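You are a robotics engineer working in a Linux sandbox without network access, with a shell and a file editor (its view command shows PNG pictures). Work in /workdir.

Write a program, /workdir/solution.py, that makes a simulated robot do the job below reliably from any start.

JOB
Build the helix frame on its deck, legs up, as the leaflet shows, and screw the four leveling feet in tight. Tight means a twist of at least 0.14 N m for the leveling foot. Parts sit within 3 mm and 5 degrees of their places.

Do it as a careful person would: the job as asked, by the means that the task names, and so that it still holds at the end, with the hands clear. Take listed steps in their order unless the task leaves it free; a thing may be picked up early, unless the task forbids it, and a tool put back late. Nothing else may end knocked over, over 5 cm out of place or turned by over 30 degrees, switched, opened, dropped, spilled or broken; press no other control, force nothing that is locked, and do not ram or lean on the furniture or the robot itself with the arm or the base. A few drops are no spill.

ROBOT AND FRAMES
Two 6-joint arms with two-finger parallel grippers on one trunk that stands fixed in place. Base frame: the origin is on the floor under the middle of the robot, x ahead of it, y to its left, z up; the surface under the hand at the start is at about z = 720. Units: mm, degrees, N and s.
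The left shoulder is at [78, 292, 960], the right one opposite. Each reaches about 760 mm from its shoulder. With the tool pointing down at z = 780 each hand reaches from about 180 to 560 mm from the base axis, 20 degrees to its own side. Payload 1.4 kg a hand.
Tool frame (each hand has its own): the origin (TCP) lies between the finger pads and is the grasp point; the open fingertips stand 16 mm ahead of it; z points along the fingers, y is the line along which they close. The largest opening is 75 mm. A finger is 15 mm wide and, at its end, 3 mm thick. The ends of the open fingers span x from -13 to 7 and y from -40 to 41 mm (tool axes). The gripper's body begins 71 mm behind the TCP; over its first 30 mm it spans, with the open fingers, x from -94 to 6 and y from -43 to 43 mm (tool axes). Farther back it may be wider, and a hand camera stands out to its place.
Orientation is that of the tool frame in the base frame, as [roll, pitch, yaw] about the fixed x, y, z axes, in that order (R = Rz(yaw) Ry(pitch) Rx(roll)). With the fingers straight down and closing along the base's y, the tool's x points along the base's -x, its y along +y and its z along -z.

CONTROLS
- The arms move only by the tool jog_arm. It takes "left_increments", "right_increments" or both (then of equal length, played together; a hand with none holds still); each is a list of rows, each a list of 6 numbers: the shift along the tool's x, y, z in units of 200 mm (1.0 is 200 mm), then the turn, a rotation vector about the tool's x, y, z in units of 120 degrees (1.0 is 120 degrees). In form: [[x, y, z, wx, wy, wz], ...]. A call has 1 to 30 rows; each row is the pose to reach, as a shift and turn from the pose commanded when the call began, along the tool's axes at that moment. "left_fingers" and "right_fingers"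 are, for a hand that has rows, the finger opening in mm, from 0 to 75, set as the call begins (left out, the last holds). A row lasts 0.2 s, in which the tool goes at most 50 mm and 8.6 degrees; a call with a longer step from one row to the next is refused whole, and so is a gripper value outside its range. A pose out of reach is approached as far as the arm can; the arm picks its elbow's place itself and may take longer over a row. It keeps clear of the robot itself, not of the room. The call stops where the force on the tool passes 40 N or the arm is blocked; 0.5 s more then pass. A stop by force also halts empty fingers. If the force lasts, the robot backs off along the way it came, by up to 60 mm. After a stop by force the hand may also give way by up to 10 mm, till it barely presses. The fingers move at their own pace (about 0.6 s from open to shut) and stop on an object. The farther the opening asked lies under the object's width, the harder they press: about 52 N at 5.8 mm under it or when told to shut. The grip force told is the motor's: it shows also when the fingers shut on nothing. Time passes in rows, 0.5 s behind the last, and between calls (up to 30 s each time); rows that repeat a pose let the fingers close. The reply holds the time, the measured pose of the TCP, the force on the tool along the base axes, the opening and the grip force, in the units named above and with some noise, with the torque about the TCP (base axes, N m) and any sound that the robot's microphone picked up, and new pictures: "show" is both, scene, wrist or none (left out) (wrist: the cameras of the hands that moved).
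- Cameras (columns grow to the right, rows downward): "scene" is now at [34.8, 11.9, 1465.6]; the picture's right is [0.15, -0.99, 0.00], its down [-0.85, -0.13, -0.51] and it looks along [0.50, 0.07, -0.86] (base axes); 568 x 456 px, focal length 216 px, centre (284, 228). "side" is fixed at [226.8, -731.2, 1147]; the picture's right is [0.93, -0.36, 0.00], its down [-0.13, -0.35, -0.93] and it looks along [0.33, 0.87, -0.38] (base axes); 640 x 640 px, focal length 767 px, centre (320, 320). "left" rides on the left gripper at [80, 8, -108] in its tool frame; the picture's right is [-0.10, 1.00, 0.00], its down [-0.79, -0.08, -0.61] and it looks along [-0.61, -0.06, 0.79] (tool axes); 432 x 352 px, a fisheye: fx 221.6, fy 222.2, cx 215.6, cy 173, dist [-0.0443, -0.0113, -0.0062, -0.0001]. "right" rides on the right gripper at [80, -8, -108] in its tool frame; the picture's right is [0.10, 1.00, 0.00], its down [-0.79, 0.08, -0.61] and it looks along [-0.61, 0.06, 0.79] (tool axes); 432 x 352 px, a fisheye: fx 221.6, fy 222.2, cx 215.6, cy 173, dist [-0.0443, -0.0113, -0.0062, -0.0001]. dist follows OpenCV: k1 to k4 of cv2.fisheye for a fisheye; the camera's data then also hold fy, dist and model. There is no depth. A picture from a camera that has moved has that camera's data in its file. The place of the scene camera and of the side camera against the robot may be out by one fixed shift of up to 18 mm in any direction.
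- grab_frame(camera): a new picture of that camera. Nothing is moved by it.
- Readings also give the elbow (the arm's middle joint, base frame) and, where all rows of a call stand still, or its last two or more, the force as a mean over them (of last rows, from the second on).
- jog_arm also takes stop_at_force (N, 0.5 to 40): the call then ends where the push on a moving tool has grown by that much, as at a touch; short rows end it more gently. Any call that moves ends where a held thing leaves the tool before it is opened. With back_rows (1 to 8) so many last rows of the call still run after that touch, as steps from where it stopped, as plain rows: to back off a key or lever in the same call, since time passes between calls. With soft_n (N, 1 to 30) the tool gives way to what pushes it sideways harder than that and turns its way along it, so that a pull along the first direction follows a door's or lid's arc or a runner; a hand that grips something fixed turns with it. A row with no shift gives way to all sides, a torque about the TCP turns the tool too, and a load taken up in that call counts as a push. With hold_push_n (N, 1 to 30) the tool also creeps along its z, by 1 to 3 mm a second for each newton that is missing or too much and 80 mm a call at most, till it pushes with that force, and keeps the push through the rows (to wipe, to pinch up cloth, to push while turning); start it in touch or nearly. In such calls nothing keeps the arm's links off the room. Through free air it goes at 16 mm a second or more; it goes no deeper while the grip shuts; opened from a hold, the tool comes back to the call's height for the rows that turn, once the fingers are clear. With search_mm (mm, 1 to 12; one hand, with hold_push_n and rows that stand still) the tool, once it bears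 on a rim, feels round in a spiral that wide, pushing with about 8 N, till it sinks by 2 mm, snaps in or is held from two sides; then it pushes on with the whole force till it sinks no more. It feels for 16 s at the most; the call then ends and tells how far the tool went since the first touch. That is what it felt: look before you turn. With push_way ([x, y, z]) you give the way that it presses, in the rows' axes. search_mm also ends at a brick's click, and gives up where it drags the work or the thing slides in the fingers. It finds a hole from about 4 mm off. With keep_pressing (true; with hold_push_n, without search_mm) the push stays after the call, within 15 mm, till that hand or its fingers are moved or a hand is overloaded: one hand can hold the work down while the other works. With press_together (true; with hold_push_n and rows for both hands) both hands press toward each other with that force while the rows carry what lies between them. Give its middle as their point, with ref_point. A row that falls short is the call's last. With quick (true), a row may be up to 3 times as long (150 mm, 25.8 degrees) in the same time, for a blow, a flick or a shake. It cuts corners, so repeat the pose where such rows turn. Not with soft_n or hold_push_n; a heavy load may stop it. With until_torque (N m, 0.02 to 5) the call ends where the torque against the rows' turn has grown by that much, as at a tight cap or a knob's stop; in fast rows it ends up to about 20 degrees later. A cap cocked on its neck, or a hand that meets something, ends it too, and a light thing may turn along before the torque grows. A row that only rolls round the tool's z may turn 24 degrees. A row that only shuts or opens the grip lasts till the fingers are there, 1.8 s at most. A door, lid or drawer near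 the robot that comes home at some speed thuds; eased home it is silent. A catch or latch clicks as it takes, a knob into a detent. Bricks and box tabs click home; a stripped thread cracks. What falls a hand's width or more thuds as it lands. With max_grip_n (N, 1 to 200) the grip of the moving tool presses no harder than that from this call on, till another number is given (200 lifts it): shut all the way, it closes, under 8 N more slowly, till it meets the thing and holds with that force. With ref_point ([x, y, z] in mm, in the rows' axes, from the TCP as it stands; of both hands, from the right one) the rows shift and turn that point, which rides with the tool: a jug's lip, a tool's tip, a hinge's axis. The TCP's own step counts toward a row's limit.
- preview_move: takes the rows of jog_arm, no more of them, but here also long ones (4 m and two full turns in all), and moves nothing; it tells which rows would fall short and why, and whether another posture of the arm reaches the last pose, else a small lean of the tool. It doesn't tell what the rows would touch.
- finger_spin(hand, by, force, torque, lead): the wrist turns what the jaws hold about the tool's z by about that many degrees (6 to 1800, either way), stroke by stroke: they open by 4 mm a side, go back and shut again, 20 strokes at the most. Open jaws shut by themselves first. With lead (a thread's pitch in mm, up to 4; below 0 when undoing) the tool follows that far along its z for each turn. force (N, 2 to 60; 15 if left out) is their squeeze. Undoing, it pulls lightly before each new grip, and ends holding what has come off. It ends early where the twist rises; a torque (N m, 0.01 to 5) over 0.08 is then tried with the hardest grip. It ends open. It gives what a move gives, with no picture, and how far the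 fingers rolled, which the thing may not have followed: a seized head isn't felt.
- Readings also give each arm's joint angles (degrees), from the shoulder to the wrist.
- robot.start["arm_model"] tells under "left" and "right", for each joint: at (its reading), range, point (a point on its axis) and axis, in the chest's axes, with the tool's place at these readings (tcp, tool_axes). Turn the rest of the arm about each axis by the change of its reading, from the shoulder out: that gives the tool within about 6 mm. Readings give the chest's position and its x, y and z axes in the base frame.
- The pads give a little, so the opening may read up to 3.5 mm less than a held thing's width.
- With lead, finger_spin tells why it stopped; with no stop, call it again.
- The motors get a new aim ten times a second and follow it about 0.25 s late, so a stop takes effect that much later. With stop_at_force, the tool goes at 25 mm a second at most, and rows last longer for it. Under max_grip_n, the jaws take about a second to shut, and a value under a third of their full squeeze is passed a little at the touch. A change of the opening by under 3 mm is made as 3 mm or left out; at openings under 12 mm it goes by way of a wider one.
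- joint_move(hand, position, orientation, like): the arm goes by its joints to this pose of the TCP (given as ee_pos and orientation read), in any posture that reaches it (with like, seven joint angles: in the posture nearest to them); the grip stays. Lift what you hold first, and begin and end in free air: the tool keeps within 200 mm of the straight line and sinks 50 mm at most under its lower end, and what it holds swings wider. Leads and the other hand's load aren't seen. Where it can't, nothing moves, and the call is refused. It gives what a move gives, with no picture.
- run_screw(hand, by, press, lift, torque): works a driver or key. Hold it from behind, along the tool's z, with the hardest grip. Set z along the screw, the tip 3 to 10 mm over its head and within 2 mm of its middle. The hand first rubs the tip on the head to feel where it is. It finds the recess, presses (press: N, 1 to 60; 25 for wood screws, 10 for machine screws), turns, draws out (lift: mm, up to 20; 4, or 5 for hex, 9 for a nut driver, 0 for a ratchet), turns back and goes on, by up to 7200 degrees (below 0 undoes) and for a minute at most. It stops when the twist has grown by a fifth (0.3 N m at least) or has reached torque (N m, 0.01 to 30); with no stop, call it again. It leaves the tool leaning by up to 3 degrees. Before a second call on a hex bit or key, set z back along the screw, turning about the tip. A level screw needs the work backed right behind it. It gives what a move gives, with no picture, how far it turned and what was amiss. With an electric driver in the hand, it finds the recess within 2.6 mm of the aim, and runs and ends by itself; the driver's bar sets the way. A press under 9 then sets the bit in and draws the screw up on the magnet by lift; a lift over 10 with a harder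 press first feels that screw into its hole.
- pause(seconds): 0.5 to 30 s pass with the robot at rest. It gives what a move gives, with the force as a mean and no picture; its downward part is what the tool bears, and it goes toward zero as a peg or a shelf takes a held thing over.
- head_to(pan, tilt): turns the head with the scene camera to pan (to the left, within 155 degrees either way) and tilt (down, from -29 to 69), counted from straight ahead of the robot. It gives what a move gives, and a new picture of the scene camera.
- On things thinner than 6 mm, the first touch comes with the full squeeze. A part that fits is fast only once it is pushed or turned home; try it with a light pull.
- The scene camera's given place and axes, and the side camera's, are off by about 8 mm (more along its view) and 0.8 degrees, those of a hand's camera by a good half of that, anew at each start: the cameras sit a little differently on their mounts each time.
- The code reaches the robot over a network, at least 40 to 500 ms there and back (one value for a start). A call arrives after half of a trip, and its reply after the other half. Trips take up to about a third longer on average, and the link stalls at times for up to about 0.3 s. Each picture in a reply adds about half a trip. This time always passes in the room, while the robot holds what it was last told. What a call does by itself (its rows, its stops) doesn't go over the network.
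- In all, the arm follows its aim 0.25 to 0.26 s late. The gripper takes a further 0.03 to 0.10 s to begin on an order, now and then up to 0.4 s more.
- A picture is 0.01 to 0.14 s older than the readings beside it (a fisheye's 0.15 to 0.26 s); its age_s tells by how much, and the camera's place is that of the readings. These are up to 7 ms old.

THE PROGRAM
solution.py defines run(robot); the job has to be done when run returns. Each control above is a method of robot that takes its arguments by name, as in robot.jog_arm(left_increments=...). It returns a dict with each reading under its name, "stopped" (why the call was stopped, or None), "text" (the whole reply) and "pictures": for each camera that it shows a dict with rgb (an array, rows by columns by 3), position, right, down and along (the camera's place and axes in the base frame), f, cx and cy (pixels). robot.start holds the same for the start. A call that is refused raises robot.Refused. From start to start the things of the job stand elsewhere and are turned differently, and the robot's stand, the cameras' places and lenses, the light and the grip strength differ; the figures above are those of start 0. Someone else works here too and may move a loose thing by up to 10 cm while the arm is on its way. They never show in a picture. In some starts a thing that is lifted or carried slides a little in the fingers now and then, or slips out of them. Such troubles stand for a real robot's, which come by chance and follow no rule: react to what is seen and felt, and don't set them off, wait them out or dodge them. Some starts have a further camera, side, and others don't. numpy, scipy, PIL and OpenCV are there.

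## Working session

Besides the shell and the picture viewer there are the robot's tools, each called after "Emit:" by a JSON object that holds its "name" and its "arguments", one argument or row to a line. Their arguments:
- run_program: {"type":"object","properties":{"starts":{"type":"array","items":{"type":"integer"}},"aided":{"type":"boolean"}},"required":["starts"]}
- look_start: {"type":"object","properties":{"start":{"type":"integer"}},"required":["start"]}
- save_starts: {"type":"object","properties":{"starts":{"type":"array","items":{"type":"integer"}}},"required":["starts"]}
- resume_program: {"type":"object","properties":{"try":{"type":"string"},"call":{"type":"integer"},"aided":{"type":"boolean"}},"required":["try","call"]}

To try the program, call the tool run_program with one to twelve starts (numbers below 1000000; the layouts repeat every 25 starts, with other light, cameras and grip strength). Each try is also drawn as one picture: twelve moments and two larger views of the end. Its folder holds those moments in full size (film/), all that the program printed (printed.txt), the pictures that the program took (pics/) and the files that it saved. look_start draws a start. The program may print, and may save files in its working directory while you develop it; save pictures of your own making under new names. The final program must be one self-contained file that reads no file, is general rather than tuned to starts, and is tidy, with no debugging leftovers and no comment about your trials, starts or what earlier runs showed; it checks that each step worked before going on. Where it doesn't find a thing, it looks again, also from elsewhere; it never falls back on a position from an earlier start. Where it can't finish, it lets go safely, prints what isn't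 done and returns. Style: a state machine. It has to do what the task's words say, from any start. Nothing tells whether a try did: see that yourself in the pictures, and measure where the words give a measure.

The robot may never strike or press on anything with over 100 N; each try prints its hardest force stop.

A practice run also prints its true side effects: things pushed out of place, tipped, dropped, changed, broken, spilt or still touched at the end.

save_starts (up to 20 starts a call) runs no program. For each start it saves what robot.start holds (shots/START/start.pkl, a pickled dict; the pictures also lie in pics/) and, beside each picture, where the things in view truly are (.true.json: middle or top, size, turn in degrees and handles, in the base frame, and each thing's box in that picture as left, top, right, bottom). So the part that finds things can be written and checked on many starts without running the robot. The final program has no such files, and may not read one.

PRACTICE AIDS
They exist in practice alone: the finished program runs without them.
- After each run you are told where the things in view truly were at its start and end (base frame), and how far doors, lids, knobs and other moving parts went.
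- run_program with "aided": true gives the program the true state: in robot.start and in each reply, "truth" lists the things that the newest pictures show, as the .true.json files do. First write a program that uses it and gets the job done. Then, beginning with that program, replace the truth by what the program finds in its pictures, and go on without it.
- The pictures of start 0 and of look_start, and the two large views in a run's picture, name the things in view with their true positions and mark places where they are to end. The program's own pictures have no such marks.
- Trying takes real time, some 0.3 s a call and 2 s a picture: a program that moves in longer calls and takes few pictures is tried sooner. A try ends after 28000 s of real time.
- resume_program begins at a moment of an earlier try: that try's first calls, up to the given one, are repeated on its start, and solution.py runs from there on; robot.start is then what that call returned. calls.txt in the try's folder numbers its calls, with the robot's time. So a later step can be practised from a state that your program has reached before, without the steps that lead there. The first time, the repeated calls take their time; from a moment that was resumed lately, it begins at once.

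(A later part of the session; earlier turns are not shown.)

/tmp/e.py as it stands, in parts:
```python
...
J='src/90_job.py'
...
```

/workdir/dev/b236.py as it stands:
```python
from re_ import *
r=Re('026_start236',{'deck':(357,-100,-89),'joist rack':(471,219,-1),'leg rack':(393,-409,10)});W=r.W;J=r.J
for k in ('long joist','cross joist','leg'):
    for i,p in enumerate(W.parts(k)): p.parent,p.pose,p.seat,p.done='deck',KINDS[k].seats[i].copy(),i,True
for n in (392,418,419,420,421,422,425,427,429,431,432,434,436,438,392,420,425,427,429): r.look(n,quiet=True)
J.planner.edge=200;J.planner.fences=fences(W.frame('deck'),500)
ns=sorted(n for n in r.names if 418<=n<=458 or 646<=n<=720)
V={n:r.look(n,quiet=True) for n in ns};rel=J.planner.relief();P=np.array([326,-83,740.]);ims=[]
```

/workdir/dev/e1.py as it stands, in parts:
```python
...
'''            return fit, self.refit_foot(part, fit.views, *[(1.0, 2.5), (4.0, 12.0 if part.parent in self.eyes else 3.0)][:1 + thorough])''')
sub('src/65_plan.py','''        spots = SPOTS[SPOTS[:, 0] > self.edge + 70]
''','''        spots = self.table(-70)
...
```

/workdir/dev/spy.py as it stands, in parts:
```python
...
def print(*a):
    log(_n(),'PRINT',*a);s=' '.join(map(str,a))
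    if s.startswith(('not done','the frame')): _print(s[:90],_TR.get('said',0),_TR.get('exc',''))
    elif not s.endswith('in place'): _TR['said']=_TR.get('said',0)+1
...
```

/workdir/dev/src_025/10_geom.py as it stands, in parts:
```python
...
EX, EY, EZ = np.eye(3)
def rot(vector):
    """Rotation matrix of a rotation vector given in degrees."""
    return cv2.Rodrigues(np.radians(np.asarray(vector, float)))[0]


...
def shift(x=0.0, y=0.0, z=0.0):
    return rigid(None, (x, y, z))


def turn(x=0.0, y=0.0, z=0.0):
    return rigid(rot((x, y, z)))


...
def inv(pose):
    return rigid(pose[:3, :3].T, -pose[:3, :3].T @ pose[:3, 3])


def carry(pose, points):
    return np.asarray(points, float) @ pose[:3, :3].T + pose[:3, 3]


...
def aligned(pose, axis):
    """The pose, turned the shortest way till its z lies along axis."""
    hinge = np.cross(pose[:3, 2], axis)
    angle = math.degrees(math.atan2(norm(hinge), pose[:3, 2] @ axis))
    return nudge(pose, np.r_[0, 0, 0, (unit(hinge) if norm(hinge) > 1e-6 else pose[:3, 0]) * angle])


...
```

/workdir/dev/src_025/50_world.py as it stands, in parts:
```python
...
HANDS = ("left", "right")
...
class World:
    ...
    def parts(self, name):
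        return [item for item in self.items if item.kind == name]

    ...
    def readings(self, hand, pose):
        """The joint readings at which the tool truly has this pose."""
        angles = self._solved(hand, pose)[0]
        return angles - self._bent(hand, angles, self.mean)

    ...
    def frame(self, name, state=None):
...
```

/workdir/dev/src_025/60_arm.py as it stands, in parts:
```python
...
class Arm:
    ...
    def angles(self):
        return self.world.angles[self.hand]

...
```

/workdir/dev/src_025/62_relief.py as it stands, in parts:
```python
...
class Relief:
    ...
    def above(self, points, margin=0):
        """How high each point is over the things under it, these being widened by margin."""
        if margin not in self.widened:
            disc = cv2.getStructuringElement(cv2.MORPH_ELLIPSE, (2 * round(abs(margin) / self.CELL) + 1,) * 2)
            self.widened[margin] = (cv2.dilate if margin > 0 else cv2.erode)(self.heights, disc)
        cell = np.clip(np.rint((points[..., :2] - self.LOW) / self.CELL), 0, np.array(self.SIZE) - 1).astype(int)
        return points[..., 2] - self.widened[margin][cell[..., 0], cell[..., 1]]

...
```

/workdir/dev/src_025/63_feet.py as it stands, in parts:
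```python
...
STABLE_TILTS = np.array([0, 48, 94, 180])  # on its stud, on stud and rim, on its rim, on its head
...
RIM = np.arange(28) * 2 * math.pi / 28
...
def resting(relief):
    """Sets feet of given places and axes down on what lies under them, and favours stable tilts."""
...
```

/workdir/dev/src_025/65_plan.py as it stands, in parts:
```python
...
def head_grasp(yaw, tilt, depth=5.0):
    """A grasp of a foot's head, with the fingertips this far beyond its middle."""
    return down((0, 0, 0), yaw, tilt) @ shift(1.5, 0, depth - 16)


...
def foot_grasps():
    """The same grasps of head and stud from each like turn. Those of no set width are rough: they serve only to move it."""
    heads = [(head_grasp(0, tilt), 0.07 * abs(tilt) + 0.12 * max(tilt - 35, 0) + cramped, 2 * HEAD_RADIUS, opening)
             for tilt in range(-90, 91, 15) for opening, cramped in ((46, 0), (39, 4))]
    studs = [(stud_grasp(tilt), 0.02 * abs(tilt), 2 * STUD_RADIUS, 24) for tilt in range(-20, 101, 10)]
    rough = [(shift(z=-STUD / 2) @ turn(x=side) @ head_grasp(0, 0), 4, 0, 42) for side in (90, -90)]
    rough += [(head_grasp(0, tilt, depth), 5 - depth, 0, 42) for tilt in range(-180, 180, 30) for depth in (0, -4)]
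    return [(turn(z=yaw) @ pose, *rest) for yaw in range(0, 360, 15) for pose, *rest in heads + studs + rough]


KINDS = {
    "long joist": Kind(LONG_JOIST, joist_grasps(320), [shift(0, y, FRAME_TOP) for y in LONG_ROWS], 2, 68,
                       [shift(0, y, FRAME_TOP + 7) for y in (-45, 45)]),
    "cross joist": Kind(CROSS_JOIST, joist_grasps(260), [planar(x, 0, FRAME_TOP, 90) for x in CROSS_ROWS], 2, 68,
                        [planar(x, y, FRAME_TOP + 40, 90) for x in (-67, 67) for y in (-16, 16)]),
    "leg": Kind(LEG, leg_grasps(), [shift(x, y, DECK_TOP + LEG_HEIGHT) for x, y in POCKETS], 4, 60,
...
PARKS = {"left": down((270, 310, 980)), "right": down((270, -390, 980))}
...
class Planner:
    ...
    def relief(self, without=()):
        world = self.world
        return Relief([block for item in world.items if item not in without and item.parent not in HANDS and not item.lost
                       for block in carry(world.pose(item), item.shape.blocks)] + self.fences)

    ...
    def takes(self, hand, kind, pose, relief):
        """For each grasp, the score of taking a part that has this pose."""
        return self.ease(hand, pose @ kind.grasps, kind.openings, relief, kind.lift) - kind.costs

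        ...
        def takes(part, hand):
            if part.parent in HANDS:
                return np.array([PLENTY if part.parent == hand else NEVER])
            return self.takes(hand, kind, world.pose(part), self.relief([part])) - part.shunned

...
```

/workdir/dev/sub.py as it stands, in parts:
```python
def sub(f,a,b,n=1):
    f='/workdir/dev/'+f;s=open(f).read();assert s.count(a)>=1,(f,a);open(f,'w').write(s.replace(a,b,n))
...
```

```bash
cd /workdir/dev; grep -n "^GRID" -A2 src/*.py; grep -n "def down" -A6 src/10_geom.py; sed -n 88,125p src/25_parts.py; cat > t236d.py <<'E'
from b236 import *
import time
for h in HANDS: W.angles[h]=W.readings(h,PARKS[h])
foot=W.parts('foot')[0];foot.lost=False;foot.parent='deck'
for i,f in enumerate(W.parts('foot')[1:]): f.lost,f.done,f.parent,f.seat,f.pose=False,True,'deck',i,KINDS['foot'].seats[i]
rng=np.random.default_rng(1);res=collections.defaultdict(list);rel=J.planner.relief([foot]);D=W.frame('deck');t0=time.time()
while sum(map(len,res.values()))<240:
    t=rng.choice([48,48,94,180]);y=rng.uniform(0,360);ax=rot(y*EZ)@rot(t*EY)@EZ
    c=carry(D,(rng.uniform(-125,125),rng.uniform(-95,95),25))
    c2,_=resting(rel)(c[None],ax[None]);P=aligned(shift(*c2[0]),ax)
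    pts=np.vstack([carry(P,[(15*math.cos(a),15*math.sin(a),z) for a in RIM for z in (-6,5)]),carry(P,[(0,0,-18)])])
    if rel.above(pts).min()<-1.5 or c2[0,2]>752: continue
    near=rel.above(pts,4).min()<-3
    if not near and rng.random()<.6: continue
    foot.pose=inv(D)@P
    res[t,near].append(max(J.planner.takes(h,KINDS['foot'],P,rel).max() for h in HANDS))
for k,v in sorted(res.items()): v=np.array(v);print(k,len(v),'none %.2f graze %.2f'%((v<-500).mean(),((v>-500)&(v<-25)).mean()))
print(len(KINDS['foot'].grasps),time.time()-t0)
E
python3 t236d.py
```

```text
src/55_survey.py:4:GRID = np.stack(np.meshgrid(np.arange(120, 900, CELL), np.arange(-720, 720, CELL), indexing="ij"), -1)
src/55_survey.py-5-OUTLINES = {"deck": (330, 270), "joist rack": (340, 250), "leg rack": (280, 200)}
src/55_survey.py-6-
115:def down(place, yaw=0.0, tilt=0.0):
116-    """A tool pose with the fingers pointing down, tilted about their closing line."""
117-    return rigid(rot((0, 0, yaw)) @ rot((0, 180 - tilt, 0)), place)
118-
119-
120-def square_up(matrix):
121-    u, _, vt = np.linalg.svd(np.asarray(matrix, float))

def make_hand_points():
    """Points on the surface of one finger (pad at y = 0, outer side toward +y) and of the body."""
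    z = np.array([16, 12, 7, 2, -4, -10, -17, -24, -31, -38, -44, -50, -60, -70])
    back = np.interp(z, [-70, -60, -48, -42, -30, -16, 6, 16], [-55, -102, -102, -80, -55, -33, -15, -8])
    thick = np.interp(z, FINGER_Z, FINGER_THICKNESS)
    finger = [(x, y, h) for h, b, t in zip(z, back, thick)
              for x in np.linspace(7, b, 2 + int((7 - b) / 10)) for y in np.linspace(0, t, 2 + int(t / 10))]
    body = [(x, y, h) for x in np.linspace(-94, 6, 6) for y in np.linspace(-46, 46, 6) for h in (-71, -100)]
    camera = [(x, y, h) for x in (72, 90, 108) for y in (-24, 0, 24) for h in (-98, -132)]
    stalk = [(x, 0, -116) for x in (10, 30, 50)]
    wrist = [(-44 + 32 * math.cos(a), 32 * math.sin(a), h) for a in np.arange(8) * math.pi / 4
             for h in (-125, -155, -190)]
    return np.array(finger, float), np.array(body + camera + stalk + wrist, float)


FINGER_POINTS, BODY_POINTS = make_hand_points()
FINGER_LAYERS = [FINGER_POINTS[np.isin(FINGER_POINTS[:, 2], levels)] for levels in itertools.pairwise(np.unique(FINGER_POINTS[:, 2]))]
BALL = np.array([unit(np.array(corner)) for corner in itertools.product((-1, 0, 1), repeat=3) if any(corner)]) * 1.05
HAND_CORNERS = np.array([(x, side * y, z) for side in (1, -1) for x, y, z in (
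    (7, 28, 16), (-10, 28, 16), (7, 48, -50), (-102, 48, -48), (-94, 46, -100), (108, 24, -98), (108, 24, -132))], float)
CAMERA = np.array([80.0, 0, -108])
HAND_BALLS = np.array([(-44, 0, -190, 38), (-44, 0, -140, 38), (90, 0, -115, 32), (35, 0, -116, 18),  # middle and radius
                       *((x, y, -80, 36) for x in (-68, -18) for y in (-22, 22))], float)
FINGER_BALLS = np.array([(-5, 2, -2, 20), (-20, 8, -38, 28), (-70, 8, -52, 26)], float)
LIMB_BALLS = np.vstack([np.linspace(*np.eye(5)[:2], 5, False), np.linspace(*np.eye(5)[1:3], 6), np.eye(5)[3:]])  # shares of the bones
LIMB_RADIUS = 51.0


def hand_points(opening):
    finger = FINGER_POINTS + (0, opening / 2, 0)
    return np.vstack([finger, finger * (1, -1, 1), BODY_POINTS])


def mask_hand(view, tool, opening):
    """Takes the hand that carries the camera out of the usable part of its picture."""
    mask = np.zeros(view.usable.shape, np.uint8)
    finger = FINGER_POINTS + (0, opening / 2, 0)
(np.int64(48), np.False_) 62 none 0.29 graze 0.08
(np.int64(48), np.True_) 56 none 0.82 graze 0.07
(np.int64(94), np.False_) 28 none 0.18 graze 0.04
(np.int64(94), np.True_) 27 none 0.67 graze 0.07
(np.int64(180), np.False_) 44 none 0.00 graze 0.00
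(np.int64(180), np.True_) 23 none 0.17 graze 0.04
1560 7.192594528198242
```

```bash
cd /workdir/dev; python3 - <<'E'
from sub import *
sub('src/65_plan.py','''    return [(turn(z=yaw) @ pose, *rest) for yaw''','''    rough += [(turn(y=lie) @ head_grasp(yaw, tilt, 9), 9, 0, 40) for lie in STABLE_TILTS[1:3] for yaw in range(0, 360, 30) for tilt in (0, -15, 15)]
    return [(turn(z=yaw) @ pose, *rest) for yaw''')
E
python3 t236d.py; for t in "(0,)" "(-15,)" "(15,)" "(-8,)"; do cp -r src /tmp/s_; rm -rf srcx; mv /tmp/s_ srcx; sed -i "s/for tilt in (0, -15, 15)\]/for tilt in $t]/" srcx/65_plan.py; echo $t; SRC=srcx python3 t236d.py; done
```

```text
(np.int64(48), np.False_) 62 none 0.13 graze 0.11
(np.int64(48), np.True_) 56 none 0.73 graze 0.07
(np.int64(94), np.False_) 28 none 0.11 graze 0.04
(np.int64(94), np.True_) 27 none 0.52 graze 0.15
(np.int64(180), np.False_) 44 none 0.00 graze 0.00
(np.int64(180), np.True_) 23 none 0.17 graze 0.04
3288 13.044999361038208
(0,)
(np.int64(48), np.False_) 62 none 0.18 graze 0.10
(np.int64(48), np.True_) 56 none 0.75 graze 0.09
(np.int64(94), np.False_) 28 none 0.11 graze 0.11
(np.int64(94), np.True_) 27 none 0.59 graze 0.07
(np.int64(180), np.False_) 44 none 0.00 graze 0.00
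(np.int64(180), np.True_) 23 none 0.17 graze 0.04
2136 8.773018836975098
(-15,)
(np.int64(48), np.False_) 62 none 0.19 graze 0.11
(np.int64(48), np.True_) 56 none 0.79 graze 0.07
(np.int64(94), np.False_) 28 none 0.14 graze 0.00
(np.int64(94), np.True_) 27 none 0.56 graze 0.15
(np.int64(180), np.False_) 44 none 0.00 graze 0.00
(np.int64(180), np.True_) 23 none 0.17 graze 0.04
2136 9.422679424285889
(15,)
(np.int64(48), np.False_) 62 none 0.19 graze 0.11
(np.int64(48), np.True_) 56 none 0.73 graze 0.09
(np.int64(94), np.False_) 28 none 0.18 graze 0.04
(np.int64(94), np.True_) 27 none 0.59 graze 0.11
(np.int64(180), np.False_) 44 none 0.00 graze 0.00
(np.int64(180), np.True_) 23 none 0.17 graze 0.04
2136 8.453024625778198
(-8,)
(np.int64(48), np.False_) 62 none 0.19 graze 0.15
(np.int64(48), np.True_) 56 none 0.73 graze 0.12
(np.int64(94), np.False_) 28 none 0.14 graze 0.04
(np.int64(94), np.True_) 27 none 0.56 graze 0.11
(np.int64(180), np.False_) 44 none 0.00 graze 0.00
(np.int64(180), np.True_) 23 none 0.17 graze 0.04
2136 9.652778625488281
```

```bash
cd /workdir/dev; ls; wc -l src/*.py; diff -r src src_025; cat src/90_job.py
```

```text
aims.py
b236.py
build.py
cam0.py
camdata.pkl
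cp.py
devlib.py
dims.py
e1.py
e2.py
e3.py
e4.py
e5.py
e6.py
exp1.py
exp2.py
exp20.py
exp21.py
exp3.py
exp4.py
exp5.py
exp6.py
exp7.py
exp8.py
exp9.py
expbase.py
fb.pkl
fb.py
fb2.py
fb2_0.pkl
fb2_1.pkl
fb3.py
feet_fit.pkl
fh.py
fin.py
fk1.py
fk2.py
fk3.py
fk4.py
fs.py
ft.py
g1.py
g2.py
g3.py
h1.py
h2.py
h3.py
h4.py
h5.py
hb.pkl
hb.py
hb2.py
kin.py
kin0.py
lg.sh
mk.sh
mock.py
mounts.pkl
mt.py
mv1.py
pc.py
pv.py
re_.py
rec.py
replay.py
rp.py
s1.py
s2.py
spy.py
src
src_016
src_019
src_020
src_022
src_023
src_024
src_024b
src_025
srcx
sub.py
t1.py
t10.py
t11.py
t12.py
t13.py
t14.py
t15.py
t16.py
t17.py
t18.py
t19.py
t2.py
t20.py
t21.py
t22.py
t23.py
t231.py
t236.py
t236b.py
t236c.py
t236d.py
t24.py
t25.py
t26.py
t27.py
t28.py
t29.py
t3.py
t30.py
t31.py
t32.py
t4.py
t5.py
t6.py
t7.py
t8.py
t9.py
tf.py
v1.py
v2.py
v3.py
w1.py
w2.py
w3.py
z1.py
   122 src/10_geom.py
   114 src/20_shape.py
   144 src/25_parts.py
   254 src/30_view.py
    95 src/40_kin.py
   272 src/50_world.py
    70 src/55_survey.py
   139 src/60_arm.py
    36 src/62_relief.py
   157 src/63_feet.py
    74 src/64_wood.py
   410 src/65_plan.py
    49 src/70_screw.py
   746 src/90_job.py
  2682 total
diff -r src/65_plan.py src_025/65_plan.py
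53d52
<     rough += [(turn(y=lie) @ head_grasp(yaw, tilt, 9), 9, 0, 40) for lie in STABLE_TILTS[1:3] for yaw in range(0, 360, 30) for tilt in (0, -15, 15)]
# ---------------------------------------------------------------- the job

IN_BERTH = {"long joist": (3, 0.6, 0.3, 0.5, 0.1, 0.3), "cross joist": (3, 0.6, 0.3, 0.5, 0.1, 0.3),
            "leg": (1.5, 1.5, 0.3, 1, 1, 1.5)}
IN_SEAT = {"long joist": (0.3, 0.3, 0.2, 0.3, 0.1, 0.1), "cross joist": (0.3, 0.3, 0.2, 0.3, 0.1, 0.1),
           "leg": (0.8, 0.8, 0.3, 0.6, 0.6, 1)}
ASTRAY = (3, 3, 6, 2, 2, 2)
ASKEW = (4.0, 30.0)  # the widest doubt of a foot's place and axis
HOME = {"long joist": 3.5, "cross joist": 8, "leg": 12, "foot": 2.6}  # the height over its seat below which a part is in
BEARINGS = {"long joist": [(-60, 0, -47), (60, 0, -47)], "cross joist": [(-105, 0, -40), (105, 0, -40)],
            "leg": [(0, 0, -LEG_HEIGHT)], "foot": [(0, 0, -HEAD / 2 - STUD)]}
PROBES = np.array([(x, y, 0) for x in np.arange(-5, 5.1, 0.5) for y in np.arange(-5, 5.1, 0.5)])
PATIENCE = 18  # setbacks with one part after which the job is given up


def ledges(name, seat):
    """The heights over its seat at which a part may catch on its way down, with the offset that gets it past each."""
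    outward = np.sign(KINDS[name].seats[seat][:3, 3]) * (1, 1, 0)
    if name == "long joist":
        return [(32, 3.5 * outward)] * bool(outward.any()) + [(7, 0 * outward)]
    if name == "cross joist":
        return [(40, 0.7 * outward), (32, 0.7 * outward), (20, 0 * outward)]
    if name == "leg":
        return [(40, -2.5 * outward), (32, 1.0 * outward)]
    return [(7, 0 * outward)]


def change(before, after):
    """The greater of the shift in mm and the turn in degrees between two poses."""
    return max(map(norm, gap(before, after).reshape(2, 3)))


class Setback(Exception):
    """Something went wrong; the job goes on with the given state."""

    def __init__(self, trouble, state):
        super().__init__(trouble)
        self.state = state


class Job:
    """A state machine: each state is a method that returns the next one, or raises a Setback."""

    def __init__(self, robot):
        self.robot, self.world = robot, World(robot.start)
        self.planner = Planner(self.world)
        self.arms = {hand: Arm(robot, self.world, hand) for hand in HANDS}
        self.part = self.route = self.turner = None
        self.eyes = []  # the hands whose cameras are on the work
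        self.blanks = []  # spots at which something only looked like a missing part
        self.tries = self.pulls = 0
        self.world.items = [
            Item("deck", DECK, "deck", np.eye(4)), Item("rack", JOIST_RACK, "joist rack", np.eye(4)),
            Item("rack", LEG_RACK, "leg rack", np.eye(4)), *(Item("leg", LEG, "leg rack", berth) for berth in LEG_BERTHS),
            *(Item(name, KINDS[name].shape, "joist rack", berth) for name, berth in JOIST_BERTHS),
            *(Item("foot", FOOT, "leg rack", shift(0, 60, 15), lost=True) for _ in POCKETS)]

    def run(self):
        state, ends, rng = self.begin, iter((self.give_up, self.give_up, self.finish)), np.random.default_rng(0)
        while state:
            try:
                state = state()
            except Exception as trouble:
                print(trouble)
                self.tries += 1
                self.planner.whim = rng.normal(size=3) * min(self.tries - 1, 5)
                state = getattr(trouble, "state", self.recover) if self.tries < PATIENCE else next(ends, self.report)

    # ------------------------------------------------------------ moving and holding

    def travel(self, hand, goal, opening=None, show=False):
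        arm = self.arms[hand]
        stops = [stop + arm.droop for stop in self.planner.way(hand, goal, opening or arm.opening)[0]]
        stopped = arm.play([*np.repeat(stops, 2, axis=0), stops[-1]], fingers=opening, show=show)["stopped"]
        self.check_grip(hand)
        if stopped or abs(arm.aim - arm.angles).max() > 7:
            arm.jump(arm.angles)
            raise Setback(f"the {hand} arm was held up on its way", self.recover)
        if not arm.sure:
            arm.jump(stops[-1])

    def park(self, hand, *rivals):
        """Takes a hand aside, to where it leaves room for the other hand, also at the poses rivals."""
        goal = self.planner.haven(hand, [self.world.tool(other(hand)), *rivals])
        if change(self.arms[hand].tool, goal) > 30:
            self.travel(hand, goal)

    def approach(self, hand, goal, opening=None):
        self.park(other(hand), goal)
        self.travel(hand, goal, opening, True)
        self.eyes = [hand]

    def clasp(self, hand, grasp):
        """Shuts the fingers on the part, and tells whether they hold it."""
        arm, part, kind = self.arms[hand], self.part, KINDS[self.part.kind]
        arm.grip(0, max_grip_n=45 if part.kind == "foot" else 200)
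        if not (-3.5 < arm.opening - kind.widths[grasp] < 2.5 if kind.widths[grasp] else arm.opening > 5):
            return False
        self.world.attach(part, hand)
        off = inv(kind.grasps[grasp]) @ inv(part.pose)
        part.pose = inv(kind.grasps[grasp] @ twist(np.r_[off[:3, 3], rotvec(off[:3, :3])] * (1, 0, 1, 0, 1, 0)))
        part.seat, part.width, part.failures = None, arm.opening, collections.Counter()
        return True

    def check_grip(self, hand):
        part = self.world.held(hand)
        if part and abs(self.arms[hand].opening - part.width) > 3.5:
            self.lose(part)
            raise Setback(f"the {part.kind} has slipped out of the fingers", self.recover)

    def leave(self, part):
        """Notes that a part now lies loose where it is thought to be."""
        place = self.world.pose(part)
        self.world.attach(part, min(BASES, key=lambda base: norm(gap(self.world.frame(base), place)[:3])))
        part.seat, part.shunned, part.failures = None, 0.0, collections.Counter()

    def lose(self, part):
        self.leave(part)
        part.lost, part.searches, part.astray, part.shape = True, 0, True, part.shape.astray

    def put(self, pose):
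        """Lowers the held part to a pose, lets go and draws back."""
        part = self.part
        arm = self.arms[part.parent]
        arm.settle(pose @ inv(part.pose), 4)
        arm.grip(part.width + 14)
        self.leave(part)
        arm.slide(shift(z=KINDS[part.kind].lift) @ arm.tool)

    def leg_in(self, seat):
        return next(leg for leg in self.world.parts("leg") if leg.seat == seat)

    def seat_pose(self, part, place):
        """Where a part is to be, in the deck's frame."""
        pose = KINDS[part.kind].places[place] @ part.like
        if part.kind == "foot":
            pose[:2, 3] = self.leg_in(place).pose[:2, 3]
        return pose

    def misfit(self, part, seat):
        """How far the points on which a part bears are from their places, along the deck's axes."""
        pose = inv(self.world.frame("deck")) @ self.world.pose(part)
        return carry(pose, BEARINGS[part.kind]) - carry(self.seat_pose(part, seat), BEARINGS[part.kind])

    def is_seated(self, part):
        return part.seat is not None and (part.kind == "foot" or abs(self.misfit(part, part.seat)).max() < 4)

    # ------------------------------------------------------------ looking

    def view(self, camera):
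        pictures = (self.arms[camera].reply.pop("pictures", None) if camera in HANDS else None) or {}
        return self.world.view({"pictures": pictures} if camera in pictures else self.robot.grab_frame(camera=camera), camera)

    def look(self, hands, free=None, wide=False):
        """Fits what these hands' cameras show; failing that, more widely and in new pictures."""
        fit, arm = self.world.measure([self.view(hand) for hand in hands], free, wide), self.arms[hands[0]]
        if not fit.sound:
            arm.play([arm.aim], show=True)
            fit = self.world.measure([self.view(hand) for hand in hands], free, True)
        return self.world.accept(fit)

    def look_at(self, point, far, views=(), hand=None):
        """Looks at a point from another side than these views do."""
        hand = hand or HANDS[int(point[1] < 60)]
        earlier = lengthen(np.array([-EZ, *(view.pose[:3, 3] - point for view in views)]))

        def favour(sights):
            return 0.25 * np.degrees(np.arccos((sights @ earlier.T).max(1).clip(0.77, 1)))

        self.park(other(hand))
        goal = self.planner.vantage(hand, *self.planner.outlooks(hand, point, far, favour, [self.world.tool(other(hand))]))
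        self.approach(hand, self.arms[hand].tool if goal is None else goal, None if self.world.held(hand) else 75)
        return self.look([hand], wide=True)

    def watch(self):
        """Has the free hand look from the side at the part that the other is about to lower."""
        hand = other(self.part.parent)
        goal = self.planner.vantage(hand, *self.planner.side_views(self.part, self.world.tool(self.part.parent)))
        if goal is not None:
            self.travel(hand, goal, 75, True)
            self.eyes += [hand] * bool(self.look([hand], wide=True).sound)

    def refit(self, part, tight, loose, starts=()):
        """Looks at a part, and takes it to be off by more than tight only where that fits clearly better."""
        world, views, before = self.world, [self.view(hand) for hand in self.eyes], part.pose
        fit = world.measure(views, {part: tight})
        for count, part.pose in enumerate([before, *starts]):
            if not fit.sound or fit.share[part] < 0.6 or count == 0 and len(views) > 1:
                rival = world.measure(views, {part: loose}, True)
                if rival.sound and (not fit.sound or rival.amount[part] > 1.04 * fit.amount[part] + 4):
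                    fit = rival
        part.pose = before
        return world.accept(fit)

    def move(self, part, pose):
        """Gives a part a new pose. A foot keeps its turn about its own axis, and is noted if it stands in a leg."""
        world = self.world
        if part.kind == "foot" and part.parent not in HANDS:
            offs = carry(inv(world.frame("deck")), pose[:3, 3]) - np.array(KINDS["foot"].seats)[:, :3, 3] + 2.5 * EZ
            part.seat = next((seat for seat in world.free_seats("foot") if abs(offs[seat]).max() < 7 and pose[2, 2] > 0.9), None)
            if part.seat is not None:
                part.parent, part.target, part.pose = "deck", part.seat, shift(z=offs[part.seat, 2] - 2.5) @ self.seat_pose(part, part.seat)
                return
        if part.kind == "foot":
            pose = rigid(aligned(world.pose(part), pose[:3, 2])[:3, :3], pose[:3, 3])
        part.pose = inv(world.frame(part.parent)) @ pose

    def refit_foot(self, foot, views, *doubts):
        """Fits a foot with each of these doubts of place and axis, and tells whether it is there."""
        best, bar, pinched = None, 0.55, self.world.frame(foot.parent)[:3, 1] * (foot.parent == views[0].camera)
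        for spread, swing in doubts:
            pose, score = fit_known_foot(views, self.world.pose(foot), spread, swing, pinched * (swing < 20))
            best, bar = pose if score > bar else best, max(bar, score + 0.1)
        if best is not None:
            self.move(foot, best)
        return best is not None

    def sight(self, part):
        """Looks at a part that stands or lies free, and tells whether it is still there."""
        if part.kind == "foot":
            fit = self.look(self.eyes)
        else:
            fit = self.refit(part, (IN_BERTH if part.seat is None else IN_SEAT)[part.kind], ASTRAY)
        if not fit.sound:
            raise Setback("things are not where they were", self.survey)
        if part.kind == "foot":
            return self.refit_foot(part, fit.views, (1.0, 1.0), (2.5, 3.0 * len(fit.views)), *[ASKEW] * (part.seat is not None))
        return fit.share[part] > 0.45

    def check_hold(self, thorough):
        """Measures how the part lies in the fingers, the more widely the more thorough (0 to 2).

        Returns the fit, and whether the part was seen.
        """
        part = self.part
        if part.kind == "foot":
            fit = self.look(self.eyes, {self.leg_in(self.route.stop): IN_SEAT["leg"]})
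            if thorough > 1:  # begin with the foot square between the pads
                part.pose = aligned(shift(y=-part.pose[1, 3]) @ part.pose, unit(part.pose[:3, 2] * (1, 0, 1)))
            doubts = (1.0, 2.5), (4.0, 12.0 if part.parent in self.eyes else 3.0), ASKEW
            return fit, self.refit_foot(part, fit.views, *doubts[:1 + thorough])
        across = abs(part.pose[1, :3])
        slid = np.r_[(0.4 if part.kind == "leg" else 1, 0.4, 0.8) * (1 - across), 0.5 * across]
        if thorough:
            fit = self.refit(part, 0.25 + slid, 0.25 + 8 * slid, [turn(y=pivot) @ part.pose for pivot in (12, -12, 25, -25)])
        else:
            fit = self.look(self.eyes, {part: 0.25 + slid})
        return fit, fit.share[part] > 0.4

    def check_work(self, thorough):
        """Measures how the part lies in the fingers, and where the deck is."""
        fit, seen = self.check_hold(thorough)
        if not fit.sound:
            raise Setback("the deck is not where it was", self.survey)
        if not (seen or thorough):
            self.check_work(1)

    def merit(self, part, pose, views):
        """How well a part would fit these views if it had this pose."""
        own, part.pose = part.pose, pose
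        fit = self.world.measure(views, {part: np.full(6, 0.5)})
        part.pose = own
        return fit.share[part] * fit.amount[part]

    def check_way_up(self):
        """Turns the held part over in the model if it fits the pictures clearly better so."""
< truncated lines 412-585 >
...oot" or part.parent in HANDS or world.pose(part)[2, 3] > TABLE + LEG_HEIGHT)]
        route = None
        if begun:
            route = self.planner.next_route(begun[:1], [begun[0].target])
        elif known and all(part.searches > (1 if name == "foot" else 3) for part in missing):
            route = self.planner.next_route(known, seats)
        if route:
            self.route, self.part, route.part.target = route, route.part, route.seat
            return self.carry_on if route.part.parent in HANDS else self.take
        if any(part.searches < 5 for part in missing):
            self.part = missing[0]
            return self.search
        for part in known:
            part.sure = False
        self.tries += 4
        raise Setback(f"no {name} can be taken", self.survey)

    def take(self):
        world, route, part = self.world, self.route, self.part
        arm, kind = self.arms[route.hand], KINDS[part.kind]

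        def goal():
            return world.pose(part) @ kind.grasps[route.grasp]

        planned = goal()
        self.approach(arm.hand, shift(z=kind.lift) @ planned, kind.openings[route.grasp])
        if not self.sight(part) or change(planned, goal()) > 9:
            raise self.miss(f"the {part.kind} lies otherwise than thought")
        arm.settle(goal(), show=True)
        self.look(self.eyes, {} if part.kind == "foot" else {part: np.array(IN_BERTH[part.kind]) / 2})
        off = norm(gap(arm.tool, goal())[:3])
        if off > 1.8 and arm.reach(goal(), 2.5, 2) > 4.5 or not self.clasp(arm.hand, route.grasp):
            arm.grip(kind.openings[route.grasp])
            arm.slide(shift(z=kind.lift) @ arm.tool)
            raise self.miss(f"the fingers missed the {part.kind}")
        arm.slide(shift(z=kind.lift) @ arm.tool, 6)
        self.check_grip(arm.hand)
        return self.carry_on if route.stop is None else self.choose

    def miss(self, trouble):
        """The setback of a failed take: the part is to be looked at again, and taken in another way."""
        part, grasps = self.part, KINDS[self.part.kind].grasps
        unlike = np.linalg.norm((grasps - grasps[self.route.grasp]) * (2, 2, 2, 0.04), axis=(1, 2))
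        part.sure, part.shunned = False, part.shunned + 6 * np.exp(-unlike ** 2 / 2)
        return Setback(trouble, self.choose)

    def carry_on(self):
        return self.lay_down if self.route.stop is None else self.hand_over if self.route.passed else self.bring

    def lay_down(self):
        """Lays the held part down in an open spot."""
        part, pose = self.part, self.planner.clearing(self.part)
        self.approach(part.parent, shift(z=KINDS[part.kind].lift) @ pose @ inv(part.pose))
        self.look(self.eyes)
        self.put(pose)
        part.sure, part.astray, part.shape = False, True, part.shape.astray
        return self.choose

    def hand_over(self):
        """Passes the held part to the other hand."""
        world, part, kind = self.world, self.part, KINDS[self.part.kind]
        giver, taker = self.arms[part.parent], self.arms[other(part.parent)]
        meeting, grasp = self.planner.meeting(part, self.route.stop)
        part.failures[True] += 1
        if meeting is None:
            raise Setback(f"the {part.kind} can't be handed over", self.choose)

        def goal(back):
            return world.pose(part) @ kind.grasps[grasp] @ shift(z=-back)

        def break_off(trouble):
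            taker.slide(taker.tool @ shift(z=-STAND_OFF - carry(inv(goal(0)), taker.tool[:3, 3])[2]))
            self.check_grip(giver.hand)
            return Setback(trouble, self.choose)

        self.park(taker.hand, meeting)
        self.travel(giver.hand, meeting)
        giver.settle(meeting)
        self.check_grip(giver.hand)
        planned, opening = goal(0), kind.openings[grasp] + 6
        self.travel(taker.hand, goal(STAND_OFF), opening, True)
        self.eyes = [taker.hand] + [giver.hand] * (part.kind != "foot")
        for back, doubt in ((28, 2.5), (0, 1.0)):
            world.loosen((taker.hand, "play"), doubt * np.array([1, 1, 1, 0.2, 0.2, 0.2]))
            if not self.check_hold(1)[1] or change(planned, goal(0)) > 20 or world.room(taker.hand, goal(0)) < 0:
                raise break_off(f"the other hand doesn't see the {part.kind} where it should be")
            taker.reach(goal(back), 2.5, 2, show=back > 0)
        if not self.clasp(taker.hand, grasp):
            taker.grip(opening)
            raise break_off(f"the other hand missed the {part.kind}")
        giver.grip(giver.opening + PARTING + 1)
        giver.slide(giver.tool @ shift(z=-STAND_OFF))
        self.check_grip(taker.hand)
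        self.park(giver.hand)
        return self.choose

    def bring(self):
        """Carries the part to just over its stop, and measures how it lies in the fingers."""
        part, kind, stop = self.part, KINDS[self.part.kind], self.route.stop
        part.astray, part.shape = False, kind.shape
        part.like, before = self.planner.like_turn(part, stop), part.pose
        self.approach(part.parent, self.over_seat(np.zeros(3), kind.lift))
        self.watch()
        self.check_work(2)
        if part.searches and part.kind != "foot":
            self.check_way_up()
        if change(before, part.pose) > 6:
            raise Setback(f"the {part.kind} lies otherwise in the fingers than thought", self.choose)
        if stop < len(kind.seats):
            return self.seat
        self.put(shift(z=-1.5) @ self.world.frame("deck") @ self.seat_pose(part, stop))
        return self.choose

    def seat(self):
        """Lowers the part, feeling its way past each ledge on which it may catch."""
        part = self.part
        arm, steps, before = self.arms[part.parent], ledges(part.kind, self.route.stop), part.pose
        arm.reach(self.over_seat(steps[0][1], steps[0][0] + 10), 2.5, 2, show=True)
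        self.check_work(0)
        home = change(before, part.pose) < 8 and all(self.pass_ledge(level, offset) for level, offset in steps)
        if home:
            self.shake(arm.line(self.over_seat(np.zeros(3), -6), 2.5))
        self.world.loosen("deck", (1.5, 1.5, 0.4))
        self.check_hold(part.kind == "foot")
        if home and self.height() < HOME[part.kind] or part.kind == "foot" and self.has_caught():
            return self.let_go
        arm.slide(shift(z=KINDS[part.kind].lift - self.height()) @ arm.tool, 4)
        self.check_grip(arm.hand)
        part.failures[False] += 1
        raise Setback(f"the {part.kind} didn't go home", self.choose)

    def has_caught(self):
        """Lifts the held foot a little. If its leg comes along, the foot is in it, and both are set down again."""
        arm, leg = self.arms[self.part.parent], self.leg_in(self.route.stop)
        start = arm.tool
        arm.slide(shift(z=16) @ start, 4, show=True)
        rest, views = leg.pose, [self.view(hand) for hand in self.eyes]
        low, high = (self.merit(leg, pose, views) for pose in (rest, shift(z=gap(start, arm.tool)[2]) @ rest))
        if high > low + 3:
            self.shake(arm.line(shift(z=-4) @ start, 2.5))
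        return high > low + 3

    def over_seat(self, offset, height, yaw=0.0):
        """The tool's pose at which the held part is this far beside and above its stop."""
        place = shift(*offset + height * EZ) @ self.seat_pose(self.part, self.route.stop) @ turn(z=yaw)
        return self.world.frame("deck") @ place @ inv(self.part.pose)

    def height(self):
        return self.misfit(self.part, self.route.stop)[:, 2].max()

    def shake(self, poses):
        arm = self.arms[self.part.parent]
        poses = poses + poses[-1:] * (len(poses) % 2)
        arm.play(arm.shaken(poses + poses[-1:], [1.6] * len(poses) + [0]))
        self.check_grip(arm.hand)

    def pass_ledge(self, level, offset):
        """Goes down past a ledge: straight, then rubbing in a spiral or hopping to where the opening is likeliest."""
        part, seat = self.part, self.route.stop
        arm = self.arms[part.parent]
        if self.height() > level + 12:
            arm.reach(self.over_seat(offset, level + 9), 2.5, 2, show=True)
            self.look([arm.hand])
        if self.height() > level - 4:
            self.shake([self.over_seat(offset, h) for h in np.arange(min(self.height(), level + 5), level - 8.1, -1.1)])
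        chances = np.exp(-(PROBES ** 2).sum(1) / 6)
        aim = bias = np.zeros(3)
        for attempt in range(8):
            top = self.height()
            if top < level - 3.5:
                return True
            if attempt % 3 == 0 and part.kind != "foot":
                turns = zip(np.linspace(2, 5, 23), np.arange(23) * 0.8 + attempt)
                self.shake([self.over_seat(offset + radius * np.array([math.cos(a), math.sin(a), 0]), top - 3.5, 0.6 * math.sin(2.3 * a))
                            for radius, a in turns] + [self.over_seat(offset, h) for h in np.linspace(top - 4, level - 8, 5)])
                continue
            landed = self.misfit(part, seat).mean(0) * (1, 1, 0) - offset
            chances = chances * (1 - 0.7 * np.exp(-((PROBES - landed) ** 2).sum(1) / 2.5))
            bias, aim = np.clip(bias + 0.3 * (aim - landed), -3, 3), PROBES[chances.argmax()]
            arm.settle(self.over_seat(offset + aim + bias, top + 5), show=attempt % 3 == 1)
            if attempt % 3 == 1:
                self.world.loosen("deck", (1.5, 1.5, 0.4))
                self.check_work(0)
            self.shake([self.over_seat(offset + aim + bias, h) for h in np.arange(top + 4, level - 7.1, -1.1)])
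        return self.height() < level - 3.5

    def let_go(self):
        """Opens the fingers, draws back and checks that the part stands in its seat."""
        part, kind, seat = self.part, KINDS[self.part.kind], self.route.stop
        arm = self.arms[part.parent]
        arm.relax()
        arm.grip(part.width + 16)
        self.leave(part)
        part.parent, part.pose, part.seat, part.sure = "deck", self.seat_pose(part, seat), seat, False
        arm.slide(shift(z=kind.lift) @ arm.tool, show=True)
        self.world.loosen("deck", (1, 1, 0.3))
        part.sure = self.sight(part) and self.is_seated(part)
        return self.choose

    def tick(self):
        part = self.part
        if part.kind.endswith("joist"):
            part.pose = self.seat_pose(part, part.seat)
        part.done, self.tries, self.planner.whim = True, 0, np.zeros(3)
        print(f"{part.kind} {part.seat + 1} is in place")
        return self.choose

    # ------------------------------------------------------------ screwing

    def screw(self):
        """Brings a hand over a foot that stands in its leg."""
        foot = self.part
        foot.pose = self.seat_pose(foot, foot.seat)
        hand, tilt, yaws = self.planner.stroke(foot)
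        if hand is None:
            raise Setback("no hand can turn the foot", self.survey)
        self.turner = Turner(self.arms[hand], foot, self.leg_in(foot.seat), tilt, yaws)
        self.approach(hand, self.turner.tool(40), 50)
        if not self.look(self.eyes, {self.turner.leg: IN_SEAT["leg"]}).sound:
            raise Setback("the deck is not where it was", self.survey)
        self.arms[hand].settle(self.turner.tool(6))
        return self.spin

    def regrip(self, yaw, force):
        turner, arm = self.turner, self.turner.arm
        turner.go_back(yaw)
        self.world.loosen("deck", (1, 1, 0.3))
        self.look(self.eyes, {turner.leg: np.array(IN_SEAT["leg"]) / 2})
        if norm(gap(arm.tool, turner.tool())[:3]) > 2:
            arm.reach(turner.tool(), 2.5, 3)
        arm.grip(0, max_grip_n=force)
        self.wind(0)

    def wind(self, by):
        turner = self.turner
        if by:
            turner.turn(by)
        if not turner.grips:
            turner.release()
            turner.arm.slide(shift(z=45) @ turner.arm.tool)
            self.world.loosen("deck", (4, 4, 1))
            turner.foot.sure = False
            raise Setback("the fingers are off the foot", self.choose)

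    def spin(self):
        """One stroke with a light grip, which slips when the foot is snug; near the thread's end in small steps."""
        turner, foot, snug = self.turner, self.part, False
        if foot.turned > 2.5 * TURNS:
            raise Setback("the foot doesn't get tight", self.give_up)
        self.regrip(turner.yaws[0], 15)
        most = max(TURNS + 60, foot.turned + 45)
        while turner.yaw > turner.yaws[-1] + 6 and foot.turned <= most and not snug:
            by = min(np.clip(TURNS - 100 - foot.turned, 12, 120), turner.yaw - turner.yaws[-1])
            self.wind(by)
            snug = turner.strain > 0.11 + 0.003 * turner.tilt
            turner.idling += [turner.twist] * bool(not snug and foot.turned < TURNS - 60)
        turner.release()
        return self.tighten if snug or foot.turned > TURNS + 60 else self.spin

    def tighten(self):
        """Turns on with a hard grip, in steps that the wrist's give takes up, till the twist is ample."""
        turner, foot, felt = self.turner, self.part, 0.0
        self.regrip(turner.yaws[len(turner.yaws) // 4], 55)
        last, floor = max(turner.yaw - 40, turner.yaws[-1]), 0.15 + 0.002 * turner.tilt
        while turner.yaw > last and felt < 0.45:
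            self.wind(2.5)
            felt = felt + turner.strain - floor if turner.strain > floor else 0.0
        turner.release()
        if felt < 0.45:
            return self.spin
        turner.arm.slide(shift(z=45) @ turner.arm.tool, show=True)
        foot.pose = shift(z=-THREAD) @ self.seat_pose(foot, foot.seat)
        self.world.loosen("deck", (3, 3, 1))
        if not (self.sight(foot) and foot.turned > TURNS - 150):
            if not self.examine(foot, self.world.pose(foot)):
                foot.sure = False
                raise Setback("the foot is not in its leg", self.choose)
            if self.misfit(foot, foot.seat)[0, 2] > 2.0 - THREAD:
                raise Setback("the foot is stiff, but not down", self.screw)
        return self.tick

    # ------------------------------------------------------------ mishaps and the end

    def recover(self):
        """Lifts the hands clear and looks everything over again."""
        for hand, arm in self.arms.items():
            if arm.tool[2, 3] < 930:
                arm.slide(shift(z=50) @ arm.tool, fingers=None if self.world.held(hand) else max(arm.opening, 30))
        return self.survey

    def give_up(self):
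        if any(self.world.held(hand) for hand in HANDS):
            self.lay_down()
        return self.finish

    def finish(self):
        for hand in HANDS:
            self.park(hand)
        return self.report

    def report(self):
        undone = ", ".join(f"{len(seats)} x {name}" for name in KINDS if (seats := self.world.free_seats(name)))
        print(f"not done: {undone}" if undone else "the frame is built and its feet are tight")


def run(robot):
    Job(robot).run()
```

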